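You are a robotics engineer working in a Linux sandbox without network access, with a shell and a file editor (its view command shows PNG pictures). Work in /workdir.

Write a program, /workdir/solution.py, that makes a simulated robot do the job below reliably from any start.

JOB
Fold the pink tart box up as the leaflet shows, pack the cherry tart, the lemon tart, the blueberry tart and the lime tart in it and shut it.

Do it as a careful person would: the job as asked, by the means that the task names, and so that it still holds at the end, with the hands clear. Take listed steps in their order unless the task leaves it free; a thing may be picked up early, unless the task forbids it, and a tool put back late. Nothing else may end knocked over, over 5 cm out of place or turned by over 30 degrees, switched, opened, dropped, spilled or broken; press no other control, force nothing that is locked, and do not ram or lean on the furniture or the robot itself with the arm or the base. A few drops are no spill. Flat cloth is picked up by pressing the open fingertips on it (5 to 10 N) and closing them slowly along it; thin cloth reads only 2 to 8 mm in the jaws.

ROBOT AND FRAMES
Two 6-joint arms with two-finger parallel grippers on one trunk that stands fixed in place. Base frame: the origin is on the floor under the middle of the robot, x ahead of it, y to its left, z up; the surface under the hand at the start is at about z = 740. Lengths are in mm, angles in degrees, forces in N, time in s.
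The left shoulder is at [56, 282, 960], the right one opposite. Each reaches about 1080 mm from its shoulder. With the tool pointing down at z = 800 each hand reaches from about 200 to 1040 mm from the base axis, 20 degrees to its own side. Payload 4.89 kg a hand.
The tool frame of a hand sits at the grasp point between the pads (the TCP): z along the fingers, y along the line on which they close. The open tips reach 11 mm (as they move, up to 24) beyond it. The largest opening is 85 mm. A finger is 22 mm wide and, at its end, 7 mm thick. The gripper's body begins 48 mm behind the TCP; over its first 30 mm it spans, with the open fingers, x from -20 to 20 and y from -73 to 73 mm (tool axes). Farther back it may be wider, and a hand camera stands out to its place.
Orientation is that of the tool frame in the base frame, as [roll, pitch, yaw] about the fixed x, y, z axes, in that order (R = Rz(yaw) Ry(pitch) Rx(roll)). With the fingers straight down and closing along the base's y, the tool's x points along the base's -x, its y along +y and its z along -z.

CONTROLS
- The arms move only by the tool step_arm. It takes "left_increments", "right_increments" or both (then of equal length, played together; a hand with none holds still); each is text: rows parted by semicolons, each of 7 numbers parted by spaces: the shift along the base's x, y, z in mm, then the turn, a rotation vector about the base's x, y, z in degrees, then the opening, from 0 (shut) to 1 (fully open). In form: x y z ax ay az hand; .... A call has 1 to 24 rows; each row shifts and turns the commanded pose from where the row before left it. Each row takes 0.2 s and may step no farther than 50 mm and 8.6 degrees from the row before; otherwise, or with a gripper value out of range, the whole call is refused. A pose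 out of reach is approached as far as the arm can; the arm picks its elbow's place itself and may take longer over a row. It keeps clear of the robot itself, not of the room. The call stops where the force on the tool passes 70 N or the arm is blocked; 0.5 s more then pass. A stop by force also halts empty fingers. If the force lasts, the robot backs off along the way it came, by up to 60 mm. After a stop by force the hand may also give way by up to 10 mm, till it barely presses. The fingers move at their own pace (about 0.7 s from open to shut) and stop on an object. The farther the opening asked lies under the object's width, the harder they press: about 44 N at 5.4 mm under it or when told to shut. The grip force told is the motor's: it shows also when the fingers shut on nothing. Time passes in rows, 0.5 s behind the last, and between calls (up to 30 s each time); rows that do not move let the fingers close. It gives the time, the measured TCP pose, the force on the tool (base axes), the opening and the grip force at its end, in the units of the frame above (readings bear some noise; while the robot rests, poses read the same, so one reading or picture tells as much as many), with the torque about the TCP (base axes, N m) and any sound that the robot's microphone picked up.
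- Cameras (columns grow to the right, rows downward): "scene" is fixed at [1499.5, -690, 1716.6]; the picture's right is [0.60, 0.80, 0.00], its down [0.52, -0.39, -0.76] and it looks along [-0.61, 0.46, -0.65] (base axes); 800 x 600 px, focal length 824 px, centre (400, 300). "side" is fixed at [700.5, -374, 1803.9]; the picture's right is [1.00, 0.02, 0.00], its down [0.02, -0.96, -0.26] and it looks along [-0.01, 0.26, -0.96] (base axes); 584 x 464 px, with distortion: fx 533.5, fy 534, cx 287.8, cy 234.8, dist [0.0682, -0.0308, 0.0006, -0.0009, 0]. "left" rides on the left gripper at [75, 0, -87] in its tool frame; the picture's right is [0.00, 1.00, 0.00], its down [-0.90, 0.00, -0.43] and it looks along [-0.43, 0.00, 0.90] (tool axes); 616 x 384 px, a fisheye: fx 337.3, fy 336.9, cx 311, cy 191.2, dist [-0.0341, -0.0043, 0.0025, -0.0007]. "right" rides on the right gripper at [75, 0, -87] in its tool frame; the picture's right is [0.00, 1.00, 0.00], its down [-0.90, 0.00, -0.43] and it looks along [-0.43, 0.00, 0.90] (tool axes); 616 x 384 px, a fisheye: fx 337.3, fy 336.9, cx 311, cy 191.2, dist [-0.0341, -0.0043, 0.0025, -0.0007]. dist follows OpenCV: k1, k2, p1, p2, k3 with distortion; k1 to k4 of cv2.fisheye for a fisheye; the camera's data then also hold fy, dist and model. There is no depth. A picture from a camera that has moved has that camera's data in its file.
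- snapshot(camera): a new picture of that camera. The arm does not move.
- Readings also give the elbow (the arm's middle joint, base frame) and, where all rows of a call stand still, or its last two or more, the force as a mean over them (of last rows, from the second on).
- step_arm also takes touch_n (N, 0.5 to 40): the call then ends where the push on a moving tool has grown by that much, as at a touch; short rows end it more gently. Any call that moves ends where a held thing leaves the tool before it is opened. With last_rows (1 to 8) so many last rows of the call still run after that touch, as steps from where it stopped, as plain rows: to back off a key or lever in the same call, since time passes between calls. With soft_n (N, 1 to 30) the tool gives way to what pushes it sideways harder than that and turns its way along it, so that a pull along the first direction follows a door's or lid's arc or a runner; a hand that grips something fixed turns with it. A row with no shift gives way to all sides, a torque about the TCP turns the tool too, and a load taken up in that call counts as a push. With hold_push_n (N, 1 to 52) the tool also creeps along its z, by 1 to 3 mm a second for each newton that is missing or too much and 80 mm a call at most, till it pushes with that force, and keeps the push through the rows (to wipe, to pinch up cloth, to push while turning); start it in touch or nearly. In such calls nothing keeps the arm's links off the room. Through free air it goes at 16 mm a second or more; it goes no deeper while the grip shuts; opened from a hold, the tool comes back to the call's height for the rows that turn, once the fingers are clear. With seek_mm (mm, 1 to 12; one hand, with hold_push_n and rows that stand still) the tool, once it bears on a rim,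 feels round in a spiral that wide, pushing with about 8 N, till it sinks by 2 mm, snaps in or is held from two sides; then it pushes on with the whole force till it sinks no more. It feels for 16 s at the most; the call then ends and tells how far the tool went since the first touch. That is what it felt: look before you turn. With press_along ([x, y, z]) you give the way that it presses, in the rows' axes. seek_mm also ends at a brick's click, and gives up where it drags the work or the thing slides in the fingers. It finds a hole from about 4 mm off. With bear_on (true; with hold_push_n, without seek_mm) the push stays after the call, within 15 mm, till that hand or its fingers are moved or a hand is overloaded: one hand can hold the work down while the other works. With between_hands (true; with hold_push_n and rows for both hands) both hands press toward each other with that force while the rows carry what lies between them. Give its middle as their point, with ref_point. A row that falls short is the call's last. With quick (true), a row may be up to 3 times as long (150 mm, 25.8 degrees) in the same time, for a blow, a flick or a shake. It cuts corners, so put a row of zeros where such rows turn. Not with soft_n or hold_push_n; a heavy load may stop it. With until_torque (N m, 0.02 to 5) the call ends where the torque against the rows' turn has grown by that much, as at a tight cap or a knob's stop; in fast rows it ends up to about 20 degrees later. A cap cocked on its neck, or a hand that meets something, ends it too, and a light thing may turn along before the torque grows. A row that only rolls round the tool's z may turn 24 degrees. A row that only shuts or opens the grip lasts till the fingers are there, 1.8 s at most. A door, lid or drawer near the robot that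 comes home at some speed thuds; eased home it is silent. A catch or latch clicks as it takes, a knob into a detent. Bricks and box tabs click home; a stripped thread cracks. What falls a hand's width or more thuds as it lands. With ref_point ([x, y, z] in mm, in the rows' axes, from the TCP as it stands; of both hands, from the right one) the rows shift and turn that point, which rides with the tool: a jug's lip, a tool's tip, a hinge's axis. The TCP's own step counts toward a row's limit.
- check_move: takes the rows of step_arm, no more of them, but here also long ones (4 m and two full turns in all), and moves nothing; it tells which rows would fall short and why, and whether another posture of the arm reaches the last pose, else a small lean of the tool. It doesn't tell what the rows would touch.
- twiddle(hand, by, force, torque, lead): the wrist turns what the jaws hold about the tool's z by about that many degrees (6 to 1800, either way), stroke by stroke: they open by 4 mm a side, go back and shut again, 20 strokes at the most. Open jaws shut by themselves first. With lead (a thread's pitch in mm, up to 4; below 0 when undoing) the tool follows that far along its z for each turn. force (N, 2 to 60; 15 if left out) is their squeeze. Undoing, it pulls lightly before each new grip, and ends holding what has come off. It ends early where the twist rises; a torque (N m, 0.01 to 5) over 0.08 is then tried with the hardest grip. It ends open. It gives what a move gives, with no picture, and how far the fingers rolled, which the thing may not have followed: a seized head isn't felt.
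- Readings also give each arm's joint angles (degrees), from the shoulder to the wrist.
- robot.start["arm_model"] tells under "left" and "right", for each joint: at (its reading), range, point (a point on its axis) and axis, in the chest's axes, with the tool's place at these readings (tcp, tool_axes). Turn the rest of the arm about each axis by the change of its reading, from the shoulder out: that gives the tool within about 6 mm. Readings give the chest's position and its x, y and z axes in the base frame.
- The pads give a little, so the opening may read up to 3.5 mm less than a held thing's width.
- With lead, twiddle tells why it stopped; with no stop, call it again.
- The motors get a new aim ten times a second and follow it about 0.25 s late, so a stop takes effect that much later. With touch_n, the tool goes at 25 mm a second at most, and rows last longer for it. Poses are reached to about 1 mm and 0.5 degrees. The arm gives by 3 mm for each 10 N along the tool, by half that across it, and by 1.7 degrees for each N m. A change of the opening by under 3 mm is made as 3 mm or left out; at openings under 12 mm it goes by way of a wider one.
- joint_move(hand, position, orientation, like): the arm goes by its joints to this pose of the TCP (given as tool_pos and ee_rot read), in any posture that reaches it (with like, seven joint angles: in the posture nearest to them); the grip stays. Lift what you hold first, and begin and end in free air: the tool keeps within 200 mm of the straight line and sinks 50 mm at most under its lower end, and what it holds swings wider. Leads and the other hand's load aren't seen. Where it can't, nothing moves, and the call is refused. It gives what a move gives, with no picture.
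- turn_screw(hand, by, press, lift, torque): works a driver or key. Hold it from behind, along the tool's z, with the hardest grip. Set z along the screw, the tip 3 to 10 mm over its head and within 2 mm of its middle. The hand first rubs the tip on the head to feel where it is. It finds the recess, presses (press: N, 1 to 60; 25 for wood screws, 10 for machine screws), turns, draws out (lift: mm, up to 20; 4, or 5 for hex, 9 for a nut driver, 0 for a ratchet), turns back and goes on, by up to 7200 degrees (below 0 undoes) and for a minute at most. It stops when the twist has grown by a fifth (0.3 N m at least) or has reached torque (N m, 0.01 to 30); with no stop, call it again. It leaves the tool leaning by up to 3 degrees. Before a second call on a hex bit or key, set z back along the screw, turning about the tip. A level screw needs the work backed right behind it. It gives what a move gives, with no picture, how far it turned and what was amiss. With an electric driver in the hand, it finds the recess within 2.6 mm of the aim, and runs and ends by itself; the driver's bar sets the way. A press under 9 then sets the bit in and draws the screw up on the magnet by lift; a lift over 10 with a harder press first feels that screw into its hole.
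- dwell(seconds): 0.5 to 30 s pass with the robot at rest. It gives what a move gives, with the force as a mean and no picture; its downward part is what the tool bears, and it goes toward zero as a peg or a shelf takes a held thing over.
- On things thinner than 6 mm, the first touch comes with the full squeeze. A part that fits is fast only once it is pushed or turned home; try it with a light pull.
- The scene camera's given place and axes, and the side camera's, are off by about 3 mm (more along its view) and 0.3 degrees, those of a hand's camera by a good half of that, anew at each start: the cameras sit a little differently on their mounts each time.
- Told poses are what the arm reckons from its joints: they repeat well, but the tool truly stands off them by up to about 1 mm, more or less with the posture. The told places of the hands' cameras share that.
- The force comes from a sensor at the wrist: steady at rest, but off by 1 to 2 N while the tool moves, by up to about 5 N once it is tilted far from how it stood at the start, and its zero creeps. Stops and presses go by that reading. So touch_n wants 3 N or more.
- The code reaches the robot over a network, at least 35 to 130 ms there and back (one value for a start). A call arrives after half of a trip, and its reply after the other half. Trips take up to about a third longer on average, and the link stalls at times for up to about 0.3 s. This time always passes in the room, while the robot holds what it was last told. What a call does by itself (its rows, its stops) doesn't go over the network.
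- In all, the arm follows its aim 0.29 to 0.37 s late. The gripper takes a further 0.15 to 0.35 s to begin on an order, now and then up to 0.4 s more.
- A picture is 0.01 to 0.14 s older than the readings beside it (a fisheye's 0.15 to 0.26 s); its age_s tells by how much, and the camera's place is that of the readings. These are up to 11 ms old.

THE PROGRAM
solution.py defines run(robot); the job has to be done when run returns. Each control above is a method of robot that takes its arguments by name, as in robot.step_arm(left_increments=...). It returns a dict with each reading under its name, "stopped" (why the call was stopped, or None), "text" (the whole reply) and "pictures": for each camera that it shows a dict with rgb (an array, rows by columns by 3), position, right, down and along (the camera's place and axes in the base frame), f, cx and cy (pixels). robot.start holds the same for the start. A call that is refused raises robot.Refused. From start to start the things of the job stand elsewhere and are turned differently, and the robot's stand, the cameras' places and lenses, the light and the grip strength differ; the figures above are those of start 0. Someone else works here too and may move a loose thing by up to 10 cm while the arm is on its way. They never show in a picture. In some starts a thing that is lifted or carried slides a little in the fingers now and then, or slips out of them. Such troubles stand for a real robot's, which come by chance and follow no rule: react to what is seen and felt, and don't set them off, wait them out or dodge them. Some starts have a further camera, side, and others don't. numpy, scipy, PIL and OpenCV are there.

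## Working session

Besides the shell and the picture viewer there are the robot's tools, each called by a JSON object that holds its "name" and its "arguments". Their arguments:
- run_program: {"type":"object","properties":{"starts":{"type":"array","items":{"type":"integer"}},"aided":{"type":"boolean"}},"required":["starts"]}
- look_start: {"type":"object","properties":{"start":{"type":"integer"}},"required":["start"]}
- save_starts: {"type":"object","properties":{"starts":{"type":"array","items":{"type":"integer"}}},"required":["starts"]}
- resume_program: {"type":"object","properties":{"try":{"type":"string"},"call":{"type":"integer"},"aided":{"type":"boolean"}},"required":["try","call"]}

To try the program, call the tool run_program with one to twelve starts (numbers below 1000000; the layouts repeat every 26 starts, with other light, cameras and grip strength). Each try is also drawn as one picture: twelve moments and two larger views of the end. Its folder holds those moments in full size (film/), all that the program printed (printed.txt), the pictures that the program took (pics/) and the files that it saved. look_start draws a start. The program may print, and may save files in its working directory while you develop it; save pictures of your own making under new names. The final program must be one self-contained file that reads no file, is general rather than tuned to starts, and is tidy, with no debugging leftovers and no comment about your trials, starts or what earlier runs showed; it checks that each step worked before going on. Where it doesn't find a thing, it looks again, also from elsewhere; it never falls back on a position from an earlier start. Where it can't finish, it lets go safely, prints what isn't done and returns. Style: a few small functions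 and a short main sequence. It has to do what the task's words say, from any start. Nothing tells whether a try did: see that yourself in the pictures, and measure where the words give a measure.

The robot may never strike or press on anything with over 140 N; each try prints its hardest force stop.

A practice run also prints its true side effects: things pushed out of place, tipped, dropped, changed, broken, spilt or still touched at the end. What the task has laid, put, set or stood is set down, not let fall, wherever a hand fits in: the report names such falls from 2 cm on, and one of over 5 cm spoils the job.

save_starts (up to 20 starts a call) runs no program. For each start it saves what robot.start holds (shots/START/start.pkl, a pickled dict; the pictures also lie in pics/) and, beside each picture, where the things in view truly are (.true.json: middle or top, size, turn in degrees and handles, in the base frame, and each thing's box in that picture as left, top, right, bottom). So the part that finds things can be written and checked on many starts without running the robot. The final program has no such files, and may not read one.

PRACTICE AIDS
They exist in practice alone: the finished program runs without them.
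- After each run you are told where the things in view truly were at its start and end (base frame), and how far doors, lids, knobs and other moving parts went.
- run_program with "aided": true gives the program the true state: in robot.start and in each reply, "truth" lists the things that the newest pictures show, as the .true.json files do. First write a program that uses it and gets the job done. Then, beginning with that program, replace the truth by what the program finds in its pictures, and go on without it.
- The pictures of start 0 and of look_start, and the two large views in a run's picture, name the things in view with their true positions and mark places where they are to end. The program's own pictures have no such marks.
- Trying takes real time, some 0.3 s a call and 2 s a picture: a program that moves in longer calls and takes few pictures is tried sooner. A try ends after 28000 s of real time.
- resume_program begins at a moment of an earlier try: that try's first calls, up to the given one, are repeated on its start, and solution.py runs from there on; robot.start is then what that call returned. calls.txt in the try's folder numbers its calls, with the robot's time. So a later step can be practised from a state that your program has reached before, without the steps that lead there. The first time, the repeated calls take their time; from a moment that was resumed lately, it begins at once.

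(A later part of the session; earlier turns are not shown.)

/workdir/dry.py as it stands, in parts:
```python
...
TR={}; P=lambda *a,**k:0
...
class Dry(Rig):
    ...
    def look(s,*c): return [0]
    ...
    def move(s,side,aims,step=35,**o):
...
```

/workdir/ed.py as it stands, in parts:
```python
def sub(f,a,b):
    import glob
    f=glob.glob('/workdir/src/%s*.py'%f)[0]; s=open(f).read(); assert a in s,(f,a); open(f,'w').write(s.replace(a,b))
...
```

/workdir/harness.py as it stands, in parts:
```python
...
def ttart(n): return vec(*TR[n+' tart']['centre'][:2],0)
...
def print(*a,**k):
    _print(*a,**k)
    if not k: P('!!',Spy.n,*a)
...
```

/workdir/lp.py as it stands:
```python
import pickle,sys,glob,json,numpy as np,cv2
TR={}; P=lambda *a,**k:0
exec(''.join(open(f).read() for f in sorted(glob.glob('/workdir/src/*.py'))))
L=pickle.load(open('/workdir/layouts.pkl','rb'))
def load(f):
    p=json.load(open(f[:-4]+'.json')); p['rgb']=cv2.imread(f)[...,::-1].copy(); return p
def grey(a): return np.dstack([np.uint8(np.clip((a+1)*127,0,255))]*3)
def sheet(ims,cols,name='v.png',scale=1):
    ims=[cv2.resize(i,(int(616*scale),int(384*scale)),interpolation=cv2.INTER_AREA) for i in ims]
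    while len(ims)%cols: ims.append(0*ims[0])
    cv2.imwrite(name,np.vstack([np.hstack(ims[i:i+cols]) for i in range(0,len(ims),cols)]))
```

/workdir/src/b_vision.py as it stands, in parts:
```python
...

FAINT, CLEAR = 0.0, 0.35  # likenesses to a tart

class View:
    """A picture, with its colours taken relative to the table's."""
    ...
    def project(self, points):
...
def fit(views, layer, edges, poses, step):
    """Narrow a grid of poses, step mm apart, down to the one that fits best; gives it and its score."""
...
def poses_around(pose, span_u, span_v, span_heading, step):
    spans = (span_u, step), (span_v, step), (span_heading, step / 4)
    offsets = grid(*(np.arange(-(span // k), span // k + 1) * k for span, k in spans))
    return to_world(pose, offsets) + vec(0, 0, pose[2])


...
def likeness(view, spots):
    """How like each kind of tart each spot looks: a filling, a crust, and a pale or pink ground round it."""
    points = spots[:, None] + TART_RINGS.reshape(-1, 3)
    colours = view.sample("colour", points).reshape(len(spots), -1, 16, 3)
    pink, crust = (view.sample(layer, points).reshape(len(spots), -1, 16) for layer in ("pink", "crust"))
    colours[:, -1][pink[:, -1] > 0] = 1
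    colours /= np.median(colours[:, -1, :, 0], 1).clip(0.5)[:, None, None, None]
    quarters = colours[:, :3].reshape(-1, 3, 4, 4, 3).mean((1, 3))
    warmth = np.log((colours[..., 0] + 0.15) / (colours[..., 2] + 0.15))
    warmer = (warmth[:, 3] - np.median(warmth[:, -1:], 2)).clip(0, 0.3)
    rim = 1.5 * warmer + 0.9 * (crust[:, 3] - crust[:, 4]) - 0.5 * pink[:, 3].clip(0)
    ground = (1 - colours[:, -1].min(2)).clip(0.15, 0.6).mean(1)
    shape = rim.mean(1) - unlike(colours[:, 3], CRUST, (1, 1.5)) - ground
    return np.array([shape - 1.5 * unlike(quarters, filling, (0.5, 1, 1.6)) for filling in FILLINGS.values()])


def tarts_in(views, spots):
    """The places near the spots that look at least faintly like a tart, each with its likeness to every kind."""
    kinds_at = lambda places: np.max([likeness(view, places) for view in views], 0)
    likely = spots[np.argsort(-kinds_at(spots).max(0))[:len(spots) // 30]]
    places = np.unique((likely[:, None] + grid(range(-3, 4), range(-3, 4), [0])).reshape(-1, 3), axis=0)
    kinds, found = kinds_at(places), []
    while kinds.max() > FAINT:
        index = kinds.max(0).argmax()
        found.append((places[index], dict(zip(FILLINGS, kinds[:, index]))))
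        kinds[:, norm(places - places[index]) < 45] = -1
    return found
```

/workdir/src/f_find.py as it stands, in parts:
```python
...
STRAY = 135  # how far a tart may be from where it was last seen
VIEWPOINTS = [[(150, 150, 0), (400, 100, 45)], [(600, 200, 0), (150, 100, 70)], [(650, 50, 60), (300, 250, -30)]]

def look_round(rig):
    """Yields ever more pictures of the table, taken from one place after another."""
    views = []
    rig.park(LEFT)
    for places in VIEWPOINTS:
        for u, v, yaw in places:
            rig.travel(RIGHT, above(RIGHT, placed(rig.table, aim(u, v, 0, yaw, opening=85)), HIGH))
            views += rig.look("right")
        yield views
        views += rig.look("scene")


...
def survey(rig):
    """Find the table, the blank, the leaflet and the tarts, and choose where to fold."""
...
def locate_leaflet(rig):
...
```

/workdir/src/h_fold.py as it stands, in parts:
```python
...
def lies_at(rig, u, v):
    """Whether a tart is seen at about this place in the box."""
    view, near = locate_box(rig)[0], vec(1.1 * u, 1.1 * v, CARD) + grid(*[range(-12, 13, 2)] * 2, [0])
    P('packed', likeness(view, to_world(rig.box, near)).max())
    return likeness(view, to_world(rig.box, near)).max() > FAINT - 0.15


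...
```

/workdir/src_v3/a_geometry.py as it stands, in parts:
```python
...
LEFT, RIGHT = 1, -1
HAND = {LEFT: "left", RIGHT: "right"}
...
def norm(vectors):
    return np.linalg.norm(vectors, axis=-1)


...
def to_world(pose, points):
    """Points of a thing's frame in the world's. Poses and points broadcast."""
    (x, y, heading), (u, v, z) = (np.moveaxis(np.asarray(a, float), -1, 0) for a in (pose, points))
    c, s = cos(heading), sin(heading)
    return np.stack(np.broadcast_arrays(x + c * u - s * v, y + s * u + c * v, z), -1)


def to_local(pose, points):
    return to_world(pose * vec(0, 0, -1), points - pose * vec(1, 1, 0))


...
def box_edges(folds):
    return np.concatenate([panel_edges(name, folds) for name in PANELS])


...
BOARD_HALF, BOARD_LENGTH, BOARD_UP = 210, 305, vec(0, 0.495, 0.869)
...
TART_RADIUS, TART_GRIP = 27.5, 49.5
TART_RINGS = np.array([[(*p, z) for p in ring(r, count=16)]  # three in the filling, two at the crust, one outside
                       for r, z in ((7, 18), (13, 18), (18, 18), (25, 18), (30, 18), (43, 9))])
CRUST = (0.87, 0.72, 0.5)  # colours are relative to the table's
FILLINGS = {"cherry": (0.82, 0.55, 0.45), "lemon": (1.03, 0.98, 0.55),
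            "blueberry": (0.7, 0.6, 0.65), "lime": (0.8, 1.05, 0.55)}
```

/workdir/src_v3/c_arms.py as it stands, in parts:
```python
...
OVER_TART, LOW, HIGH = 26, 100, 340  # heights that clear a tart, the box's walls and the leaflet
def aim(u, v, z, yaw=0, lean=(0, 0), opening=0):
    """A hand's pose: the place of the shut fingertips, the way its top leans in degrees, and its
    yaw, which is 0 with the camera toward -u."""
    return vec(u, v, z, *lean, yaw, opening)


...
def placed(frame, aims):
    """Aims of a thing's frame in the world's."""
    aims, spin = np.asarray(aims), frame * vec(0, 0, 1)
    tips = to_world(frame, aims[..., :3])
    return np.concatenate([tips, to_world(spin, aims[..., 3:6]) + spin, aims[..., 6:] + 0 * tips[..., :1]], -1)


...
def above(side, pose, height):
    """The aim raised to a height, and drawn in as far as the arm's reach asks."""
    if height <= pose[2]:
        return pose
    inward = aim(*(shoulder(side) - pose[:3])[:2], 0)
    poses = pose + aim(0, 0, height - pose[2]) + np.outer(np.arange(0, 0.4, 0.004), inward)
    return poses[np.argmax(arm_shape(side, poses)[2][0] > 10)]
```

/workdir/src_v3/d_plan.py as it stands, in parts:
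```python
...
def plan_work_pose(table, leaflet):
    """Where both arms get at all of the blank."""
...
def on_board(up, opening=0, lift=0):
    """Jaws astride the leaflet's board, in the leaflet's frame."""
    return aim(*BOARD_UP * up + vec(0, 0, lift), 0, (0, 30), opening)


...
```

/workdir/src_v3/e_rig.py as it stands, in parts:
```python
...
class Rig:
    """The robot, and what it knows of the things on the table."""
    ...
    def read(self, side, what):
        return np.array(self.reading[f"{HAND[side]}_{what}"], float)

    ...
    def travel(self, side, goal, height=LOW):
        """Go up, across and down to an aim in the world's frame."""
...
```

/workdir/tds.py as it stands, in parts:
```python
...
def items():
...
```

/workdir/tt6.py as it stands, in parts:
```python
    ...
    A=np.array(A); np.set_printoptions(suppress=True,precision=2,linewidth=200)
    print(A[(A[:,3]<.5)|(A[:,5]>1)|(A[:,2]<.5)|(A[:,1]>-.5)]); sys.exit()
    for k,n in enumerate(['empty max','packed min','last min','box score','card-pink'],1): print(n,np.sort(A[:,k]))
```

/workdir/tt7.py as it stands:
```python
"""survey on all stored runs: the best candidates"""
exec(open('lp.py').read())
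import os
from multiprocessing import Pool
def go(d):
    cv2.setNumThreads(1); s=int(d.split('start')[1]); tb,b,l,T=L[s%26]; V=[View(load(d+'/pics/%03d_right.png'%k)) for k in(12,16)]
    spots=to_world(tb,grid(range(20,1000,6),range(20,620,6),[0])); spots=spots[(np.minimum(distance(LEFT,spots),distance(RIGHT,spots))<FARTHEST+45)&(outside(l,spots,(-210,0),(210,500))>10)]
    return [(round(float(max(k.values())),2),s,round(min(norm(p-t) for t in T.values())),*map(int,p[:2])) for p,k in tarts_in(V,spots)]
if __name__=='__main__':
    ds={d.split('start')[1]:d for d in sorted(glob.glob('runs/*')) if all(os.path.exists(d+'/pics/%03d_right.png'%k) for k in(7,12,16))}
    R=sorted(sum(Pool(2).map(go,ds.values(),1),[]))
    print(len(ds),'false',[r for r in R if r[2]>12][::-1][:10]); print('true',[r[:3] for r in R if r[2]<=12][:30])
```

```bash
cd /workdir && export OMP_NUM_THREADS=1 && time python3 tt7.py && cp -r src src_tmp && python3 - <<'E'
import re
p='/workdir/src/a_geometry.py'; s=open(p).read()
s=s.replace('''# three in the filling, two at the crust, one outside
                       for r, z in ((7, 18), (13, 18), (18, 18), (25, 18), (30, 18), (43, 9))])''','''# from the filling over the crust to the ground
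                       for r, z in ((7, 18), (13, 18), (18, 18), (25, 18), (30, 18), (28, 0), (43, 9))])''')
open(p,'w').write(s)
p='/workdir/src/b_vision.py'; s=open(p).read()
s=s.replace('(crust[:, 3] - crust[:, 4])','(crust[:, 3] - crust[:, 4:6].min(1))')
open(p,'w').write(s)
E
time python3 tt7.py
```

```text
42 false [(1.01, 277, 16, 976, 55), (0.95, 307, 16, 1005, 61), (0.9, 311, 18, 1020, 62), (0.84, 129, 18, 1020, 63), (0.73, 135, 13, 1073, 148), (0.64, 109, 33, 960, -14), (0.61, 271, 20, 941, -89), (0.58, 270, 18, 969, -101), (0.54, 309, 24, 1014, -117), (0.41, 307, 236, 647, 116)]
true [(0.07, 113, 5), (0.08, 222, 4), (0.16, 310, 5), (0.2, 134, 11), (0.24, 127, 3), (0.35, 106, 2), (0.36, 127, 3), (0.37, 106, 3), (0.49, 306, 4), (0.53, 262, 5), (0.58, 135, 5), (0.59, 302, 4), (0.63, 28, 7), (0.65, 28, 4), (0.66, 145, 3), (0.68, 262, 4), (0.69, 117, 11), (0.73, 276, 5), (0.73, 302, 2), (0.75, 134, 4), (0.75, 309, 4), (0.76, 267, 6), (0.76, 267, 6), (0.77, 112, 1), (0.77, 260, 5), (0.78, 288, 3), (0.78, 291, 8), (0.82, 277, 3), (0.83, 288, 2), (0.83, 295, 3)]
42 false [(0.99, 106, 14, 941, -95), (0.98, 109, 16, 977, -16), (0.86, 270, 15, 972, -101), (0.76, 309, 18, 1020, -117), (0.71, 307, 236, 647, 116), (0.65, 277, 180, 930, -107), (0.6, 307, 209, 994, -136), (0.58, 295, 17, 970, -94), (0.54, 104, 271, 988, -135), (0.5, 302, 266, 850, 101)]
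true [(0.3, 126, 2), (0.4, 106, 4), (0.45, 113, 6), (0.55, 222, 5), (0.63, 310, 4), (0.67, 134, 3), (0.75, 302, 4), (0.93, 127, 3), (0.98, 311, 1), (1.0, 271, 3), (1.07, 279, 2), (1.07, 288, 2), (1.08, 306, 12), (1.12, 104, 3), (1.12, 127, 1), (1.13, 260, 4), (1.13, 285, 0), (1.16, 106, 3), (1.16, 117, 3), (1.17, 262, 2), (1.17, 279, 1), (1.17, 298, 1), (1.18, 135, 12), (1.18, 145, 2), (1.19, 127, 12), (1.19, 309, 1), (1.21, 51, 2), (1.23, 145, 1), (1.26, 262, 8), (1.27, 28, 8)]
real	0m41.166s
user	1m6.160s
sys	0m13.035s

real	0m51.814s
user	1m23.592s
sys	0m16.086s
```

```bash
cd /workdir && export OMP_NUM_THREADS=1 && sed -i 's/^FAINT, CLEAR = 0.0, 0.35/FAINT, CLEAR = 0.3, 0.75/' src/b_vision.py && time python3 tt5.py && mv src src_sil && mv src_tmp src && python3 tt5.py
```

```text
('new', 'moved', 'ok') 157
('new', 'moved', 'other wrong') 2
('new', 'moved', 'rough') 4
('new', 'moved', 'unseen') 2
('new', 'moved', 'wrong') 2
('new', 'still', 'ok') 160
('new', 'still', 'other wrong') 2
('new', 'still', 'rough') 4
('new', 'still', 'wrong') 1
('new', 'survey', 'cpu') 80.0
('new', 'survey', 'ok') 14
('new', 'survey', 'wrong') 1
[('new', 109, 'wrong')]
('new', 'moved', 'ok') 154
('new', 'moved', 'other wrong') 2
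('new', 'moved', 'rough') 4
('new', 'moved', 'unseen') 2
('new', 'moved', 'wrong') 5
('new', 'still', 'ok') 155
('new', 'still', 'other wrong') 1
('new', 'still', 'rough') 8
('new', 'still', 'wrong') 2
('new', 'survey', 'cpu') 67.2
('new', 'survey', 'ok') 13
('new', 'survey', 'wrong') 2
[('new', 129, 'wrong'), ('new', 109, 'wrong')]
real	1m19.938s
user	2m12.482s
sys	0m13.861s
```

```bash
cd /workdir && export OMP_NUM_THREADS=1 && mv src src_tmp && mv src_sil src && sed -i 's/; sys.exit()$//' tt6.py && python3 tt6.py; cat ed.py; python3 -c "
from lp import *
for n in range(26): print(n,L[n][0].round(),[to_local(L[n][0],t)[:2].round().astype(int).tolist() for t in L[n][3].values()])"
```

```text
[[112.    -0.28   1.24   1.24   0.1    0.  ]
 [113.    -0.41   1.37   1.4    0.11   0.  ]
 [117.    -0.45   1.07   1.14   0.09   0.  ]
 [124.    -0.26   1.12   1.12   0.15   0.  ]
 [126.    -0.37   1.23   1.41   0.07   0.8 ]
 [127.    -0.21   0.97   1.04   0.1    0.8 ]
 [131.    -0.25   1.25   1.27   0.09   0.  ]
 [134.     0.12   0.75   0.12   0.06   0.  ]
 [135.    -0.15   1.16   1.17   0.08   0.  ]
 [145.    -0.15   1.22   1.32   0.1    0.  ]
 [200.    -0.43   1.18   1.39   0.09   0.  ]
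 [222.    -0.26   1.3    1.31   0.08   0.42]
 [260.    -0.31   1.43   1.44   0.1    0.  ]
 [262.    -0.33   1.22   1.22   0.18   0.  ]
 [263.    -0.45   1.29   1.29   0.09   0.  ]
 [266.    -0.42   1.27   1.34   0.09   0.  ]
 [267.    -0.47   1.36   1.4    0.09   1.44]
 [271.    -0.45   1.38   1.43   0.08   3.67]
 [272.    -0.39   1.34   1.34   0.11   3.4 ]
 [277.    -0.28   1.29   1.29   0.08   4.47]
 [279.    -0.33   1.12   1.12   0.09   0.  ]
 [285.    -0.44   1.18   1.21   0.1    0.8 ]
 [286.    -0.36   1.21   1.21   0.08   0.  ]
 [288.    -0.23   1.14   1.14   0.08   5.26]
 [289.    -0.36   1.26   1.29   0.1    0.  ]
 [291.    -0.36   1.25   1.25   0.15   0.23]
 [295.    -0.36   1.22   1.22   0.11   0.  ]
 [302.    -0.35   1.09   1.09   0.08   0.  ]
 [306.    -0.36   1.26   1.26   0.09   0.  ]
 [309.    -0.29   1.24   1.24   0.09   0.27]
 [310.    -0.14   0.94   0.94   0.1    0.  ]
 [311.    -0.33   1.03   1.03   0.1    0.  ]]
empty max [-0.54 -0.47 -0.45 -0.45 -0.45 -0.44 -0.43 -0.42 -0.41 -0.39 -0.37 -0.36 -0.36 -0.36 -0.36 -0.36 -0.35 -0.33 -0.33 -0.33 -0.31 -0.29 -0.28 -0.28 -0.26 -0.26 -0.25 -0.23 -0.21 -0.15 -0.15 -0.14  0.12]
packed min [0.75 0.94 0.97 1.03 1.07 1.09 1.12 1.12 1.14 1.16 1.18 1.18 1.21 1.22 1.22 1.22 1.23 1.24 1.24 1.25 1.25 1.26 1.26 1.27 1.29 1.29 1.3  1.34 1.36 1.36 1.37 1.38 1.43]
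last min [0.12 0.94 1.03 1.04 1.09 1.12 1.12 1.14 1.14 1.17 1.21 1.21 1.22 1.22 1.24 1.24 1.25 1.26 1.27 1.29 1.29 1.29 1.31 1.32 1.34 1.34 1.38 1.39 1.4  1.4  1.41 1.43 1.44]
box score [0.06 0.07 0.08 0.08 0.08 0.08 0.08 0.08 0.08 0.08 0.09 0.09 0.09 0.09 0.09 0.09 0.09 0.09 0.09 0.1  0.1  0.1  0.1  0.1  0.1  0.1  0.1  0.11 0.11 0.11 0.15 0.15 0.18]
card-pink [0.   0.   0.   0.   0.   0.   0.   0.   0.   0.   0.   0.   0.   0.   0.   0.   0.   0.   0.   0.   0.   0.   0.23 0.27 0.42 0.8  0.8  0.8  1.44 3.4  3.67 4.47 5.26]
def sub(f,a,b):
    import glob
    f=glob.glob('/workdir/src/%s*.py'%f)[0]; s=open(f).read(); assert a in s,(f,a); open(f,'w').write(s.replace(a,b))
def func(f,name,new):
    """replace a top-level function"""
    import glob,re
    f=glob.glob('/workdir/src/%s*.py'%f)[0]; s=open(f).read(); i=s.index('def %s('%name); m=re.search(r'\n\n\n\S|\n*\Z',s[i:])
    open(f,'w').write(s[:i]+new.strip('\n')+s[i+m.start():])
0 [ 234. -240.    0.] [[80, 55], [197, 64], [850, 386], [716, 373]]
1 [ 199. -239.   -0.] [[115, 398], [72, 186], [769, 397], [850, 126]]
2 [ 246. -191.   -0.] [[72, 140], [91, 339], [802, 259], [708, 94]]
3 [ 190. -341.   -0.] [[91, 102], [199, 375], [838, 340], [667, 45]]
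4 [255. -36. -44.] [[135, 177], [134, 368], [841, 71], [865, 259]]
5 [248. -94.  -0.] [[136, 105], [53, 299], [746, 79], [837, 250]]
6 [ 206. -244.    0.] [[76, 195], [87, 315], [860, 116], [654, 295]]
7 [ 195. -242.    0.] [[102, 115], [62, 289], [756, 296], [761, 132]]
8 [ 216. -240.    0.] [[142, 162], [87, 310], [715, 83], [822, 170]]
9 [ 215. -299.    0.] [[114, 65], [108, 257], [774, 197], [749, 406]]
10 [ 212. -238.   -0.] [[123, 132], [189, 429], [775, 138], [718, 335]]
11 [ 201. -285.   -0.] [[144, 85], [129, 309], [760, 204], [805, 363]]
12 [ 209. -345.    0.] [[46, 272], [92, 137], [838, 106], [744, 427]]
13 [ 183. -241.    0.] [[135, 108], [156, 273], [836, 91], [841, 284]]
14 [ 190. -181.  -45.] [[166, 166], [131, 258], [836, 88], [869, 341]]
15 [322.  35. -45.] [[87, 146], [63, 359], [776, 73], [866, 194]]
16 [ 205. -240.    0.] [[69, 57], [54, 280], [854, 171], [743, 94]]
17 [ 214. -242.   -0.] [[147, 117], [141, 384], [683, 315], [776, 307]]
18 [ 208. -238.    0.] [[109, 144], [144, 377], [791, 55], [747, 378]]
19 [ 204. -292.   -0.] [[156, 54], [47, 103], [753, 240], [721, 133]]
20 [ 196. -230.   -0.] [[77, 168], [89, 272], [865, 120], [844, 274]]
21 [ 256. -244.    0.] [[104, 138], [152, 329], [623, 306], [763, 313]]
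22 [ 197. -342.    0.] [[67, 118], [169, 433], [732, 106], [861, 217]]
23 [ 253. -195.    0.] [[86, 171], [138, 297], [785, 80], [787, 231]]
24 [ 204. -235.   -0.] [[178, 111], [93, 322], [792, 48], [823, 228]]
25 [ 210. -293.    0.] [[45, 81], [125, 158], [804, 123], [824, 367]]
```

```bash
cd /workdir && export OMP_NUM_THREADS=1 && python3 - <<'E'
from ed import *
sub('h','.max() > FAINT - 0.15','.max() > FAINT')
E
cat > t28.py <<'E'
from lp import *
F={f"{h} {p}":90 for h in HAND.values() for p in("side","front ear","back ear","wing")}; F.update({"front":90,"inner wall":180,"flap":50,"back":28})
ims=[]
for d in ('083_start134','092_start288','085_start277','085_start272'):
    s=int(d.split('start')[1]); tb,b,l,T=L[s%26]; B=plan_work_pose(tb,l); best_=None
    for f in sorted(glob.glob('runs/'+d+'/pics/*_right.png'))[-27:-1]:
        c=json.load(open(f[:-4]+'.json'))
        if abs(c['position'][2]-740-301)>6: continue
        v=View(load(f)); B1,sc=fit([v],'card',box_edges(F),poses_around(B,120,120,24,12),12); B0,s0=fit([v],'pink',box_edges(F),poses_around(B,120,120,24,12),12)
        print(d,f[-13:],B1.round(1),round(sc,2),B0.round(1),round(s0,2))
        if best_ is None or norm(B1-B0)>=best_[0]: best_=(norm(B1-B0),f,v,B1,B0)
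    _,f,v,B1,B0=best_; im=cv2.resize(cv2.imread(f),None,fx=2,fy=2)
    for b,col in((B1,(255,0,0)),(B0,(0,160,0))):
        for x,y in zip(*v.project(to_world(b,box_edges(F)[:,0]))): cv2.circle(im,(int(2*x+1),int(2*y+1)),2,col,-1)
    ims.append(im[120:600,50:1150])
cv2.imwrite('v.png',np.vstack(ims[:3]))
E
python3 t28.py | awk 'NR%2==0'
```

```text
083_start134 385_right.png [503.2 -82.1 -24.4] 0.18 [503.2 -82.1 -24.4] 0.18
083_start134 409_right.png [502.8 -81.6 -24.5] 0.18 [502.8 -81.6 -24.5] 0.18
083_start134 415_right.png [502.8 -81.6 -24.5] 0.18 [502.8 -81.6 -24.5] 0.18
083_start134 440_right.png [502.6 -81.7 -24.5] 0.17 [502.6 -81.7 -24.5] 0.17
083_start134 478_right.png [502.9 -81.4 -24.6] 0.16 [502.9 -81.4 -24.6] 0.16
083_start134 485_right.png [503.  -81.7 -24.6] 0.17 [503.  -81.7 -24.6] 0.17
083_start134 508_right.png [499.9 -81.6 -23.8] 0.17 [499.9 -81.6 -23.8] 0.17
092_start288 451_right.png [528.9 -71.1  -8.5] 0.08 [530.3 -67.1  -8.8] 0.09
092_start288 471_right.png [528.6 -66.6  -8.4] 0.18 [527.9 -66.4  -8.3] 0.16
092_start288 495_right.png [526.3 -65.5  -8.8] 0.18 [525.7 -65.3  -8.8] 0.16
092_start288 501_right.png [526.5 -65.6  -8.8] 0.18 [525.9 -65.4  -8.8] 0.15
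092_start288 526_right.png [526.9 -65.6  -8.7] 0.17 [527.2 -65.7  -8.7] 0.16
092_start288 549_right.png [526.3 -66.2  -8.8] 0.17 [525.4 -65.6  -8.8] 0.15
092_start288 555_right.png [526.4 -66.4  -8.8] 0.16 [525.7 -65.7  -8.8] 0.15
092_start288 580_right.png [525.  -66.   -8.7] 0.15 [527.9 -66.   -8.6] 0.15
085_start277 405_right.png [ 518.8 -120.3   -9.8] 0.08 [ 519.6 -116.1   -9.5] 0.08
085_start277 425_right.png [ 517.4 -116.3   -8.4] 0.15 [ 518.2 -114.5   -8.8] 0.17
085_start277 449_right.png [ 517.6 -116.4   -8.4] 0.14 [ 519.1 -114.6   -8.8] 0.17
085_start277 455_right.png [ 517.3 -116.4   -8.5] 0.15 [ 518.2 -114.8   -8.8] 0.17
085_start277 480_right.png [ 517.4 -116.7   -8.4] 0.15 [ 518.2 -114.8   -8.8] 0.17
085_start277 504_right.png [ 517.6 -116.1   -8.6] 0.15 [ 518.6 -114.5   -8.9] 0.17
085_start277 510_right.png [ 519.1 -114.6   -9. ] 0.13 [ 518.6 -114.5   -8.9] 0.13
085_start277 537_right.png [ 517.4 -116.    -8.5] 0.13 [ 518.4 -114.3   -8.8] 0.15
085_start272 494_right.png [ 500.1 -206.7  -12.9] 0.12 [ 500.1 -206.7  -12.9] 0.12
085_start272 518_right.png [ 501.1 -206.8  -12.9] 0.15 [ 501.1 -206.8  -12.9] 0.15
085_start272 524_right.png [ 500.8 -207.1  -12.8] 0.14 [ 500.8 -207.1  -12.8] 0.14
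085_start272 560_right.png [ 500.  -206.8  -12.8] 0.12 [ 500.  -206.8  -12.8] 0.12
085_start272 584_right.png [ 500.6 -207.9  -12.8] 0.14 [ 501.9 -204.9  -13.7] 0.11
085_start272 590_right.png [ 499.6 -206.4  -12.9] 0.11 [ 499.6 -206.4  -12.9] 0.11
085_start272 614_right.png [ 500.8 -207.5  -12.7] 0.13 [ 500.8 -207.5  -12.7] 0.13
```

View /workdir/v.png

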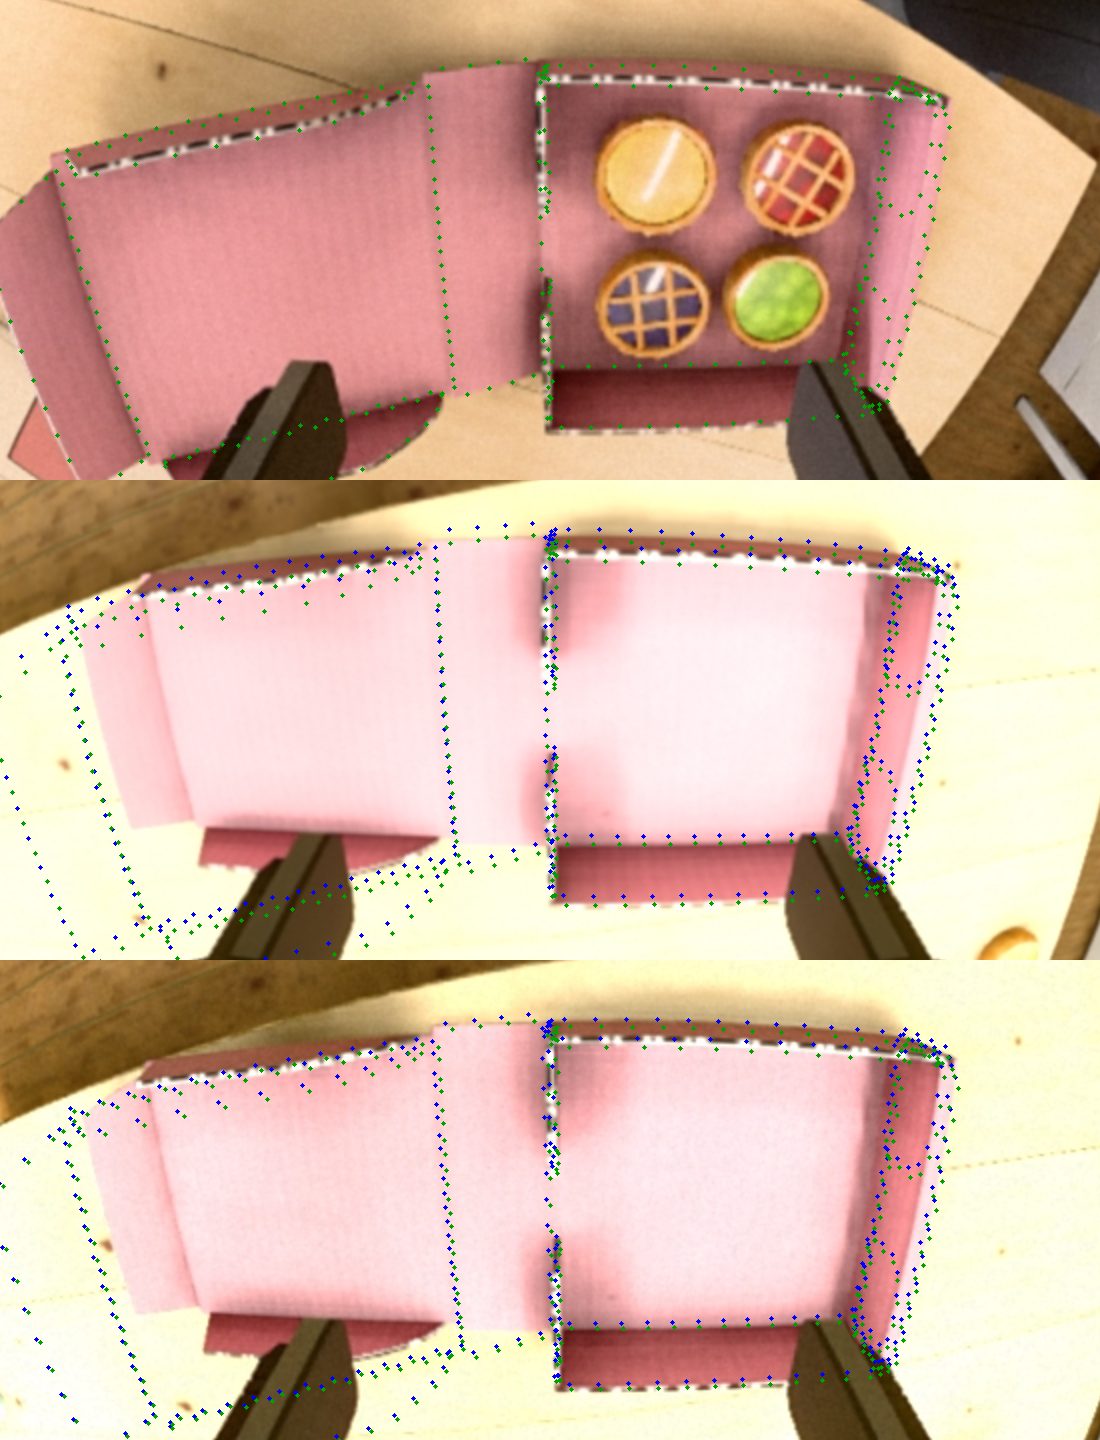

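```bash
cd /workdir && export OMP_NUM_THREADS=1 && python3 - <<'E'
from ed import *
sub('f','''VIEWPOINTS = [[(150, 150, 0), (400, 100, 45)], [(600, 200, 0), (150, 100, 70)], [(650, 50, 60), (300, 250, -30)]]''',
'''VIEWPOINTS = [[aim(150, 150, 0), aim(400, 100, 0, 45), aim(750, 220, 0, 165, (-40, -24))],
              [aim(600, 200, 0), aim(150, 100, 0, 70)], [aim(650, 50, 0, 60), aim(300, 250, 0, -30)]]''')
sub('f','''    for places in VIEWPOINTS:
        for u, v, yaw in places:
            rig.travel(RIGHT, above(RIGHT, placed(rig.table, aim(u, v, 0, yaw, opening=85)), HIGH))
''','''    for poses in VIEWPOINTS:
        for pose in placed(rig.table, poses):
            rig.travel(RIGHT, above(RIGHT, pose + aim(0, 0, 0, opening=85), HIGH))
''')
E
cat > t29.py <<'E'
from dry import *
for n in range(26):
    tb,b,l,T=L[n]; rig=Dry(R); rig.M={}; rig.table,rig.box,rig.leaflet,rig.tarts=tb,b.copy(),l,dict(T); rig.step='s'
    for k,_ in enumerate(look_round(rig)):
        if k==0: a=rig.aims[RIGHT]
    print(n,to_local(tb,a[:3]).round(),round(a[5]),{k[1]:round(v[0]) for k,v in rig.M.items()})
E
python3 t29.py
cat > exp_leaf.py <<'E'
QUIET='all'
def dev(robot):
    rig=Rig(robot); VERB[0]=0; survey(rig); P('tarts',{n:(rig.tarts[n]-ttart(n))[:2] for n in FILLINGS})
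    at = lambda pose, up, opening, lift=0: placed(pose, on_board(up, opening, lift))
    def rep(w):
        rig.look('scene'); t=TR['box leaflet']; P(w,t['centre'],t['tilt'],t['foot_top_z'],t['yaw'],rig.read(LEFT,'contact_force'),rig.read(LEFT,'moment'),rig.read(LEFT,'gripper_width'),rig.read(LEFT,'finger_force'))
    locate_leaflet(rig); rep('before')
    rig.travel(LEFT, at(rig.leaflet, BOARD_LENGTH + 40, 70))
    rig.move(LEFT, [at(rig.leaflet, BOARD_LENGTH - 35, opening) for opening in (70, 70, 50, 35, 20, 10, *[0] * 6)], 20); rep('grip')
    rig.move(LEFT,[at(rig.leaflet,BOARD_LENGTH-35,0,36)]*3,15); rep('lift')
    for v in (-100,-200,0):
        rig.move(LEFT,[at(to_world(rig.leaflet,[0,v,rig.leaflet[2]]),BOARD_LENGTH-35,0,36)],15); rep(v)
    rig.move(LEFT,[at(rig.leaflet,BOARD_LENGTH-35,0,3)]*3,15); rep('down')
    rig.move(LEFT, [at(rig.leaflet, BOARD_LENGTH + up, 70) for up in [-35] * 5 + [40]], 20); rep('free')
E
./B exp_leaf.py
```

```text
0 [750. 220. 340.] 165 {'reach': 15}
1 [750. 220. 340.] 165 {'reach': 15}
2 [750. 220. 340.] 165 {'reach': 10}
3 [750. 220. 340.] 165 {'reach': 69}
4 [750. 220. 340.] 121 {}
5 [720. 203. 340.] 165 {'reach': 12}
6 [750. 220. 340.] 165 {'reach': 10}
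7 [750. 220. 340.] 165 {'reach': 12}
8 [750. 220. 340.] 165 {'reach': 13}
9 [750. 220. 340.] 165 {'reach': 11}
10 [750. 220. 340.] 165 {'reach': 11}
11 [750. 220. 340.] 165 {'reach': 31}
12 [750. 220. 340.] 165 {'reach': 37}
13 [750. 220. 340.] 165 {'reach': 24}
14 [750. 220. 340.] 120 {}
15 [750. 220. 340.] 120 {'reach': 15}
16 [750. 220. 340.] 165 {'reach': 10}
17 [750. 220. 340.] 165 {'reach': 13}
18 [750. 220. 340.] 165 {'reach': 11}
19 [750. 220. 340.] 165 {'reach': 29}
20 [750. 220. 340.] 165 {'reach': 12}
21 [750. 220. 340.] 165 {'reach': 11}
22 [750. 220. 340.] 165 {'reach': 58}
23 [750. 220. 340.] 165 {'reach': 11}
24 [750. 220. 340.] 165 {'reach': 11}
25 [750. 220. 340.] 165 {'reach': 18}
```

{"name": "run_program", "arguments": {"starts": [286,109], "aided": true}}

```text
start 286: the program ran to its end; ended at 78 s after 44 calls; force stops 0; side effects: none; picture: runs/101_start286/film.png
truly, at the start (base frame, mm): pink tart box middle [637.0, 1.0, 741.0], turned -105.0 degrees; cherry tart middle [314.0, -185.0, 750.0], turned 106.0 degrees; pink tart box inside top [639.0, 0.0, 743.0], turned -105.0 degrees; lemon tart middle [431.0, -176.0, 750.0], turned -176.0 degrees; blueberry tart middle [1084.0, 146.0, 750.0], turned -41.0 degrees; lime tart middle [950.0, 133.0, 750.0], turned 46.0 degrees; box leaflet middle [665.0, 276.0, 873.0], turned -2.0 degrees; pink tart box left side middle [665.0, 104.0, 741.0], turned to -0.0 degrees (shut 90.0, open 0.0); pink tart box left front ear middle [556.0, 133.0, 741.0], turned to -0.0 degrees (shut 90.0, open 0.0); pink tart box left back ear middle [773.0, 75.0, 741.0], turned to 0.0 degrees (shut 90.0, open 0.0); pink tart box right side middle [609.0, -103.0, 741.0], turned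 to -0.0 degrees (shut 90.0, open 0.0); pink tart box right back ear middle [717.0, -131.0, 741.0], turned to 0.0 degrees (shut 90.0, open 0.0); pink tart box front wall middle [529.0, 30.0, 741.0], turned to -0.0 degrees (shut 90.0, open 0.0); pink tart box wall top middle [501.0, 37.0, 741.0], turned to -0.0 degrees (shut 90.0, open 0.0); pink tart box inner wall middle [473.0, 45.0, 741.0], turned to -0.0 degrees (shut 90.0, open 0.0); pink tart box back wall middle [745.0, -28.0, 741.0], turned to -0.0 degrees (shut 90.0, open 0.0)
truly, at the end (base frame, mm): pink tart box middle [637.0, 1.0, 741.0], turned -105.0 degrees; cherry tart middle [314.0, -185.0, 750.0], turned 106.0 degrees; pink tart box inside top [639.0, 0.0, 743.0], turned -105.0 degrees; lemon tart middle [431.0, -176.0, 750.0], turned -176.0 degrees; blueberry tart middle [1084.0, 146.0, 750.0], turned -41.0 degrees; lime tart middle [950.0, 133.0, 750.0], turned 46.0 degrees; box leaflet middle [664.0, 281.0, 873.0], turned -4.0 degrees; pink tart box left side middle [665.0, 104.0, 741.0], turned to -0.0 degrees (shut 90.0, open 0.0); pink tart box left front ear middle [556.0, 133.0, 741.0], turned to -0.0 degrees (shut 90.0, open 0.0); pink tart box left back ear middle [773.0, 75.0, 741.0], turned to 0.0 degrees (shut 90.0, open 0.0)
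truly, parts that move: pink tart box left side turns from 90 (shut) to 0 (open) degrees: -0 at the start, -0 to -0 on the way, -0 at the end; pink tart box left front ear turns from 90 (shut) to 0 (open) degrees: -0 at the start, -0 to -0 on the way, -0 at the end; pink tart box left back ear turns from 90 (shut) to 0 (open) degrees: 0 at the start, 0 to 0 on the way, 0 at the end; pink tart box right side turns from 90 (shut) to 0 (open) degrees: -0 at the start, -0 to -0 on the way, -0 at the end; pink tart box right back ear turns from 90 (shut) to 0 (open) degrees: 0 at the start, 0 to 0 on the way, 0 at the end; pink tart box front wall turns from 90 (shut) to 0 (open) degrees: -0 at the start, -0 to -0 on the way, -0 at the end; pink tart box wall top turns from 90 (shut) to 0 (open) degrees: -0 at the start, -0 to -0 on the way, -0 at the end; pink tart box inner wall turns from 90 (shut) to 0 (open) degrees: -0 at the start, -0 to -0 on the way, -0 at the end

start 109: the program ran to its end; ended at 81 s after 45 calls; force stops 0; side effects: none; picture: runs/101_start109/film.png
truly, at the start (base frame, mm): pink tart box middle [701.0, 146.0, 741.0], turned -68.0 degrees; cherry tart middle [384.0, 10.0, 750.0], turned 21.0 degrees; pink tart box inside top [702.0, 146.0, 743.0], turned -68.0 degrees; lemon tart middle [301.0, 205.0, 750.0], turned -130.0 degrees; blueberry tart middle [994.0, -18.0, 750.0], turned 160.0 degrees; lime tart middle [1085.0, 153.0, 750.0], turned 54.0 degrees; box leaflet middle [605.0, 405.0, 873.0], turned 2.0 degrees; pink tart box left front ear middle [556.0, 203.0, 741.0], turned to -0.0 degrees (shut 90.0, open 0.0); pink tart box left side middle [661.0, 245.0, 741.0], turned to -0.0 degrees (shut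 90.0, open 0.0); pink tart box wall top middle [570.0, 93.0, 741.0], turned to -0.0 degrees (shut 90.0, open 0.0); pink tart box inner wall middle [543.0, 82.0, 741.0], turned to -0.0 degrees (shut 90.0, open 0.0); pink tart box right front ear middle [637.0, 4.0, 741.0], turned to -0.0 degrees (shut 90.0, open 0.0); pink tart box front wall middle [597.0, 104.0, 741.0], turned to -0.0 degrees (shut 90.0, open 0.0); pink tart box left back ear middle [764.0, 287.0, 741.0], turned to 0.0 degrees (shut 90.0, open 0.0); pink tart box right side middle [741.0, 46.0, 741.0], turned to -0.0 degrees (shut 90.0, open 0.0); pink tart box back wall middle [805.0, 188.0, 741.0], turned to -0.0 degrees (shut 90.0, open 0.0)
truly, at the end (base frame, mm): pink tart box middle [701.0, 146.0, 741.0], turned -68.0 degrees; cherry tart middle [384.0, 10.0, 750.0], turned 21.0 degrees; pink tart box inside top [702.0, 146.0, 743.0], turned -68.0 degrees; lemon tart middle [301.0, 205.0, 750.0], turned -130.0 degrees; blueberry tart middle [994.0, -18.0, 750.0], turned 160.0 degrees; lime tart middle [1085.0, 153.0, 750.0], turned 54.0 degrees; box leaflet middle [606.0, 401.0, 873.0], turned 3.0 degrees; pink tart box left side middle [661.0, 245.0, 741.0], turned to -0.0 degrees (shut 90.0, open 0.0); pink tart box left back ear middle [764.0, 287.0, 741.0], turned to 0.0 degrees (shut 90.0, open 0.0); pink tart box left front ear middle [556.0, 203.0, 741.0], turned to -0.0 degrees (shut 90.0, open 0.0)
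truly, parts that move: pink tart box left front ear turns from 90 (shut) to 0 (open) degrees: -0 at the start, -0 to -0 on the way, -0 at the end; pink tart box left side turns from 90 (shut) to 0 (open) degrees: -0 at the start, -0 to -0 on the way, -0 at the end; pink tart box wall top turns from 90 (shut) to 0 (open) degrees: -0 at the start, -0 to -0 on the way, -0 at the end; pink tart box inner wall turns from 90 (shut) to 0 (open) degrees: -0 at the start, -0 to -0 on the way, -0 at the end; pink tart box right front ear turns from 90 (shut) to 0 (open) degrees: -0 at the start, -0 to -0 on the way, -0 at the end; pink tart box front wall turns from 90 (shut) to 0 (open) degrees: -0 at the start, -0 to -0 on the way, -0 at the end; pink tart box left back ear turns from 90 (shut) to 0 (open) degrees: 0 at the start, 0 to 0 on the way, 0 at the end; pink tart box right side turns from 90 (shut) to 0 (open) degrees: -0 at the start, -0 to -0 on the way, -0 at the end
```

```bash
cd /workdir && ./L 30
```

```text
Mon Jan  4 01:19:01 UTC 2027
/workdir/runs/101_start109
tarts che:(-2.92 2.97) lem:(0.77 -0.16) blu:(0.13 -0.03) lim:(-9.15 -1.89)
leaflet (602.7 301.6 2.91) (605 405 873) 2
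before (605 405 873) 0 (740 1005) 2 (0.4 -0.2 0) (0.04 0.04 -0.01) 85.3 0
grip (605 401 875) 1 (740 1009) 3 (1 0.3 0.6) (0.12 0.11 -0.08) 2.8 37.2
lift (606 400 911) 0 (777 1046) 3 (0.7 0.9 -2.8) (0.07 0.12 -0.03) 2.8 37.6
-100 (611 300 911) 0 (777 1044) 3 (1 0.4 -2.7) (0.13 0.19 -0.05) 2.8 37.4
-200 (615 200 911) 0 (776 1045) 3 (0.3 0.1 -2.9) (0.17 0.06 0.01) 2.8 37.2
0 (605 401 911) 1 (776 1045) 3 (0.6 -0.1 -2.7) (0.2 0.1 -0.03) 2.8 37.5
down (605 400 878) 1 (743 1013) 3 (0.8 0.5 -2) (0.17 0.15 -0.02) 2.8 37.3
free (606 401 873) 0 (740 1005) 3 (0.4 -0.1 -0.1) (0.03 0.05 -0.02) 70.4 0
calls 45
/workdir/runs/101_start286
tarts che:(2.25 0) lem:(1.25 -1) blu:(-2.75 -1) lim:(-4.75 -2)
leaflet (666.8 185 -4.44) (665 276 873) -2
before (665 276 873) 0 (740 1005) -2 (0.2 -0.2 0.4) (0.02 0.02 0.01) 85.2 0
grip (664 281 873) 0 (740 1005) -4 (-0.3 -0.7 2.7) (0.08 0.14 0.02) 3.1 16.7
lift (665 282 907) 1 (773 1042) -5 (-0.4 -0.7 -2.3) (0.22 -0.09 -0.01) 2.8 17.1
-100 (657 182 908) 1 (774 1043) -4 (-0.4 -0.9 -2.2) (0.28 -0.07 0.02) 2.8 17
-200 (650 83 907) 1 (773 1042) -4 (0 -0.7 -1.9) (0.25 -0.02 -0.04) 2.8 16.6
0 (665 282 907) 1 (773 1042) -4 (-0.4 -1 -2.2) (0.26 -0.09 0.02) 2.8 16.7
down (664 282 875) 1 (741 1009) -4 (-0.1 -1.4 -2.3) (0.3 -0.02 -0.02) 2.8 16.9
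free (664 281 873) 0 (740 1005) -4 (-0.2 -1.2 0.3) (0.12 -0.03 -0.04) 70.4 0
calls 44
```

```bash
cd /workdir && awk 'NR>119 && NR<170 {printf "%s:%s%.1f ", $1, ($4=="step_arm"?"":substr($4,1,2)), $2-p} {p=$2}' runs/092_start286/calls.txt; cat > solution.py <<'E'
def run(robot):
    f=open('log.txt','w')
    for cam in ('side','scene','left','right'):
        r=robot.snapshot(camera=cam)
        for t in r.get('truth',[]):
            if t['name'] in('lime tart','box leaflet'): print(cam,t['name'],t['centre'],t['tilt'],t['foot_top_z'],file=f)
    print({k:robot.start[k] for k in('left_tool_pos','left_contact_force','left_moment','left_gripper_width','stopped')},file=f)
    f.close()
E
```

```text
120:dw1.1 121:sn0.0 122:sn0.1 123:4.8 124:5.4 125:6.3 126:2.7 127:3.4 128:4.7 129:1.7 130:dw1.1 131:sn0.0 132:sn0.1 133:4.8 134:5.8 135:2.3 136:dw1.1 137:sn0.0 138:2.2 139:dw1.1 140:sn0.0 141:1.2 142:1.7 143:1.5 144:1.7 145:1.7 146:1.3 147:1.3 148:5.5 149:2.7 150:1.9 151:1.5 152:5.4 153:2.5 154:3.5 155:dw1.1 156:sn0.0 157:sn0.1 158:6.1 159:5.9 160:5.4 161:2.7 162:2.5 163:3.3 164:1.7 165:dw1.1 166:sn0.0 167:sn0.1 168:7.2 169:3.2 
```

{"name": "resume_program", "arguments": {"try": "092_start286", "call": 160, "aided": true}}

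```text
start 286: the program ran to its end; ended at 350 s after 4 calls; force stops 0; side effects: box leaflet is still touched; picture: runs/102_start286/film.png
truly, at the start (base frame, mm): pink tart box middle [637.0, 1.0, 741.0], turned -105.0 degrees; cherry tart middle [314.0, -185.0, 750.0], turned 106.0 degrees; pink tart box inside top [639.0, 0.0, 743.0], turned -105.0 degrees; lemon tart middle [431.0, -176.0, 750.0], turned -176.0 degrees; blueberry tart middle [1084.0, 146.0, 750.0], turned -41.0 degrees; lime tart middle [950.0, 133.0, 750.0], turned 46.0 degrees; box leaflet middle [665.0, 276.0, 873.0], turned -2.0 degrees; pink tart box left side middle [665.0, 104.0, 741.0], turned to -0.0 degrees (shut 90.0, open 0.0); pink tart box left front ear middle [556.0, 133.0, 741.0], turned to -0.0 degrees (shut 90.0, open 0.0); pink tart box left back ear middle [773.0, 75.0, 741.0], turned to 0.0 degrees (shut 90.0, open 0.0); pink tart box right side middle [609.0, -103.0, 741.0], turned to -0.0 degrees (shut 90.0, open 0.0); pink tart box right back ear middle [717.0, -131.0, 741.0], turned to 0.0 degrees (shut 90.0, open 0.0); pink tart box front wall middle [529.0, 30.0, 741.0], turned to -0.0 degrees (shut 90.0, open 0.0); pink tart box wall top middle [501.0, 37.0, 741.0], turned to -0.0 degrees (shut 90.0, open 0.0); pink tart box inner wall middle [473.0, 45.0, 741.0], turned to -0.0 degrees (shut 90.0, open 0.0); pink tart box back wall middle [745.0, -28.0, 741.0], turned to -0.0 degrees (shut 90.0, open 0.0)
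truly, at the end (base frame, mm): pink tart box middle [537.0, -92.0, 742.0], turned -98.0 degrees; cherry tart middle [389.0, 148.0, 750.0], turned 123.0 degrees; pink tart box inside top [539.0, -92.0, 743.0], turned -98.0 degrees; lemon tart middle [362.0, 232.0, 750.0], turned -145.0 degrees; blueberry tart middle [968.0, 145.0, 750.0], turned -43.0 degrees; lime tart middle [611.0, 69.0, 749.0], turned -60.0 degrees; box leaflet middle [671.0, 207.0, 911.0], turned -1.0 degrees; pink tart box left back ear middle [662.0, -1.0, 742.0], turned to -0.0 degrees (shut 90.0, open 0.0); pink tart box left side middle [552.0, 14.0, 742.0], turned to -0.0 degrees (shut 90.0, open 0.0); pink tart box left lid wing middle [771.0, -26.0, 742.0], turned to -0.0 degrees (shut 90.0, open 0.0); pink tart box left front ear middle [440.0, 29.0, 742.0], turned to 1.1 degrees (shut 90.0, open 0.0)
truly, parts that move: pink tart box left side turns from 90 (shut) to 0 (open) degrees: -0 at the start, -0 to -0 on the way, -0 at the end; pink tart box left front ear turns from 90 (shut) to 0 (open) degrees: -0 at the start, -0 to 1.1 on the way, 1.1 at the end; pink tart box left back ear turns from 90 (shut) to 0 (open) degrees: 0 at the start, 0 to 0 on the way, -0 at the end; pink tart box right side turns from 90 (shut) to 0 (open) degrees: -0 at the start, -0 to 144 on the way, 74.4 at the end; pink tart box right back ear turns from 90 (shut) to 0 (open) degrees: 0 at the start, -19.7 to 0 on the way, -6.7 at the end; pink tart box front wall turns from 90 (shut) to 0 (open) degrees: -0 at the start, -0 to -0 on the way, 0 at the end; pink tart box wall top turns from 90 (shut) to 0 (open) degrees: -0 at the start, -0 to -0 on the way, 0 at the end; pink tart box inner wall turns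 from 90 (shut) to 0 (open) degrees: -0 at the start, -0 to -0 on the way, 0 at the end
```

```bash
cd /workdir && ./L 30
```

```text
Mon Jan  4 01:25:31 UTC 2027
/workdir/runs/102_start286
side lime tart [611.0, 69.0, 749.0] 180 [739.0, 760.0]
side box leaflet [671.0, 207.0, 911.0] 1 [776.0, 1046.0]
scene lime tart [611.0, 69.0, 749.0] 180 [739.0, 760.0]
scene box leaflet [671.0, 207.0, 911.0] 1 [776.0, 1046.0]
left lime tart [611.0, 69.0, 749.0] 180 [739.0, 760.0]
left box leaflet [671.0, 207.0, 911.0] 1 [776.0, 1046.0]
right lime tart [611.0, 69.0, 749.0] 180 [739.0, 760.0]
right box leaflet [671.0, 207.0, 911.0] 1 [776.0, 1046.0]
{'left_tool_pos': [672.9, 254.1, 1031.3], 'left_contact_force': [-0.3, -1.7, -2.2], 'left_moment': [0.38, -0.04, 0.0], 'left_gripper_width': 2.8, 'stopped': None}
```

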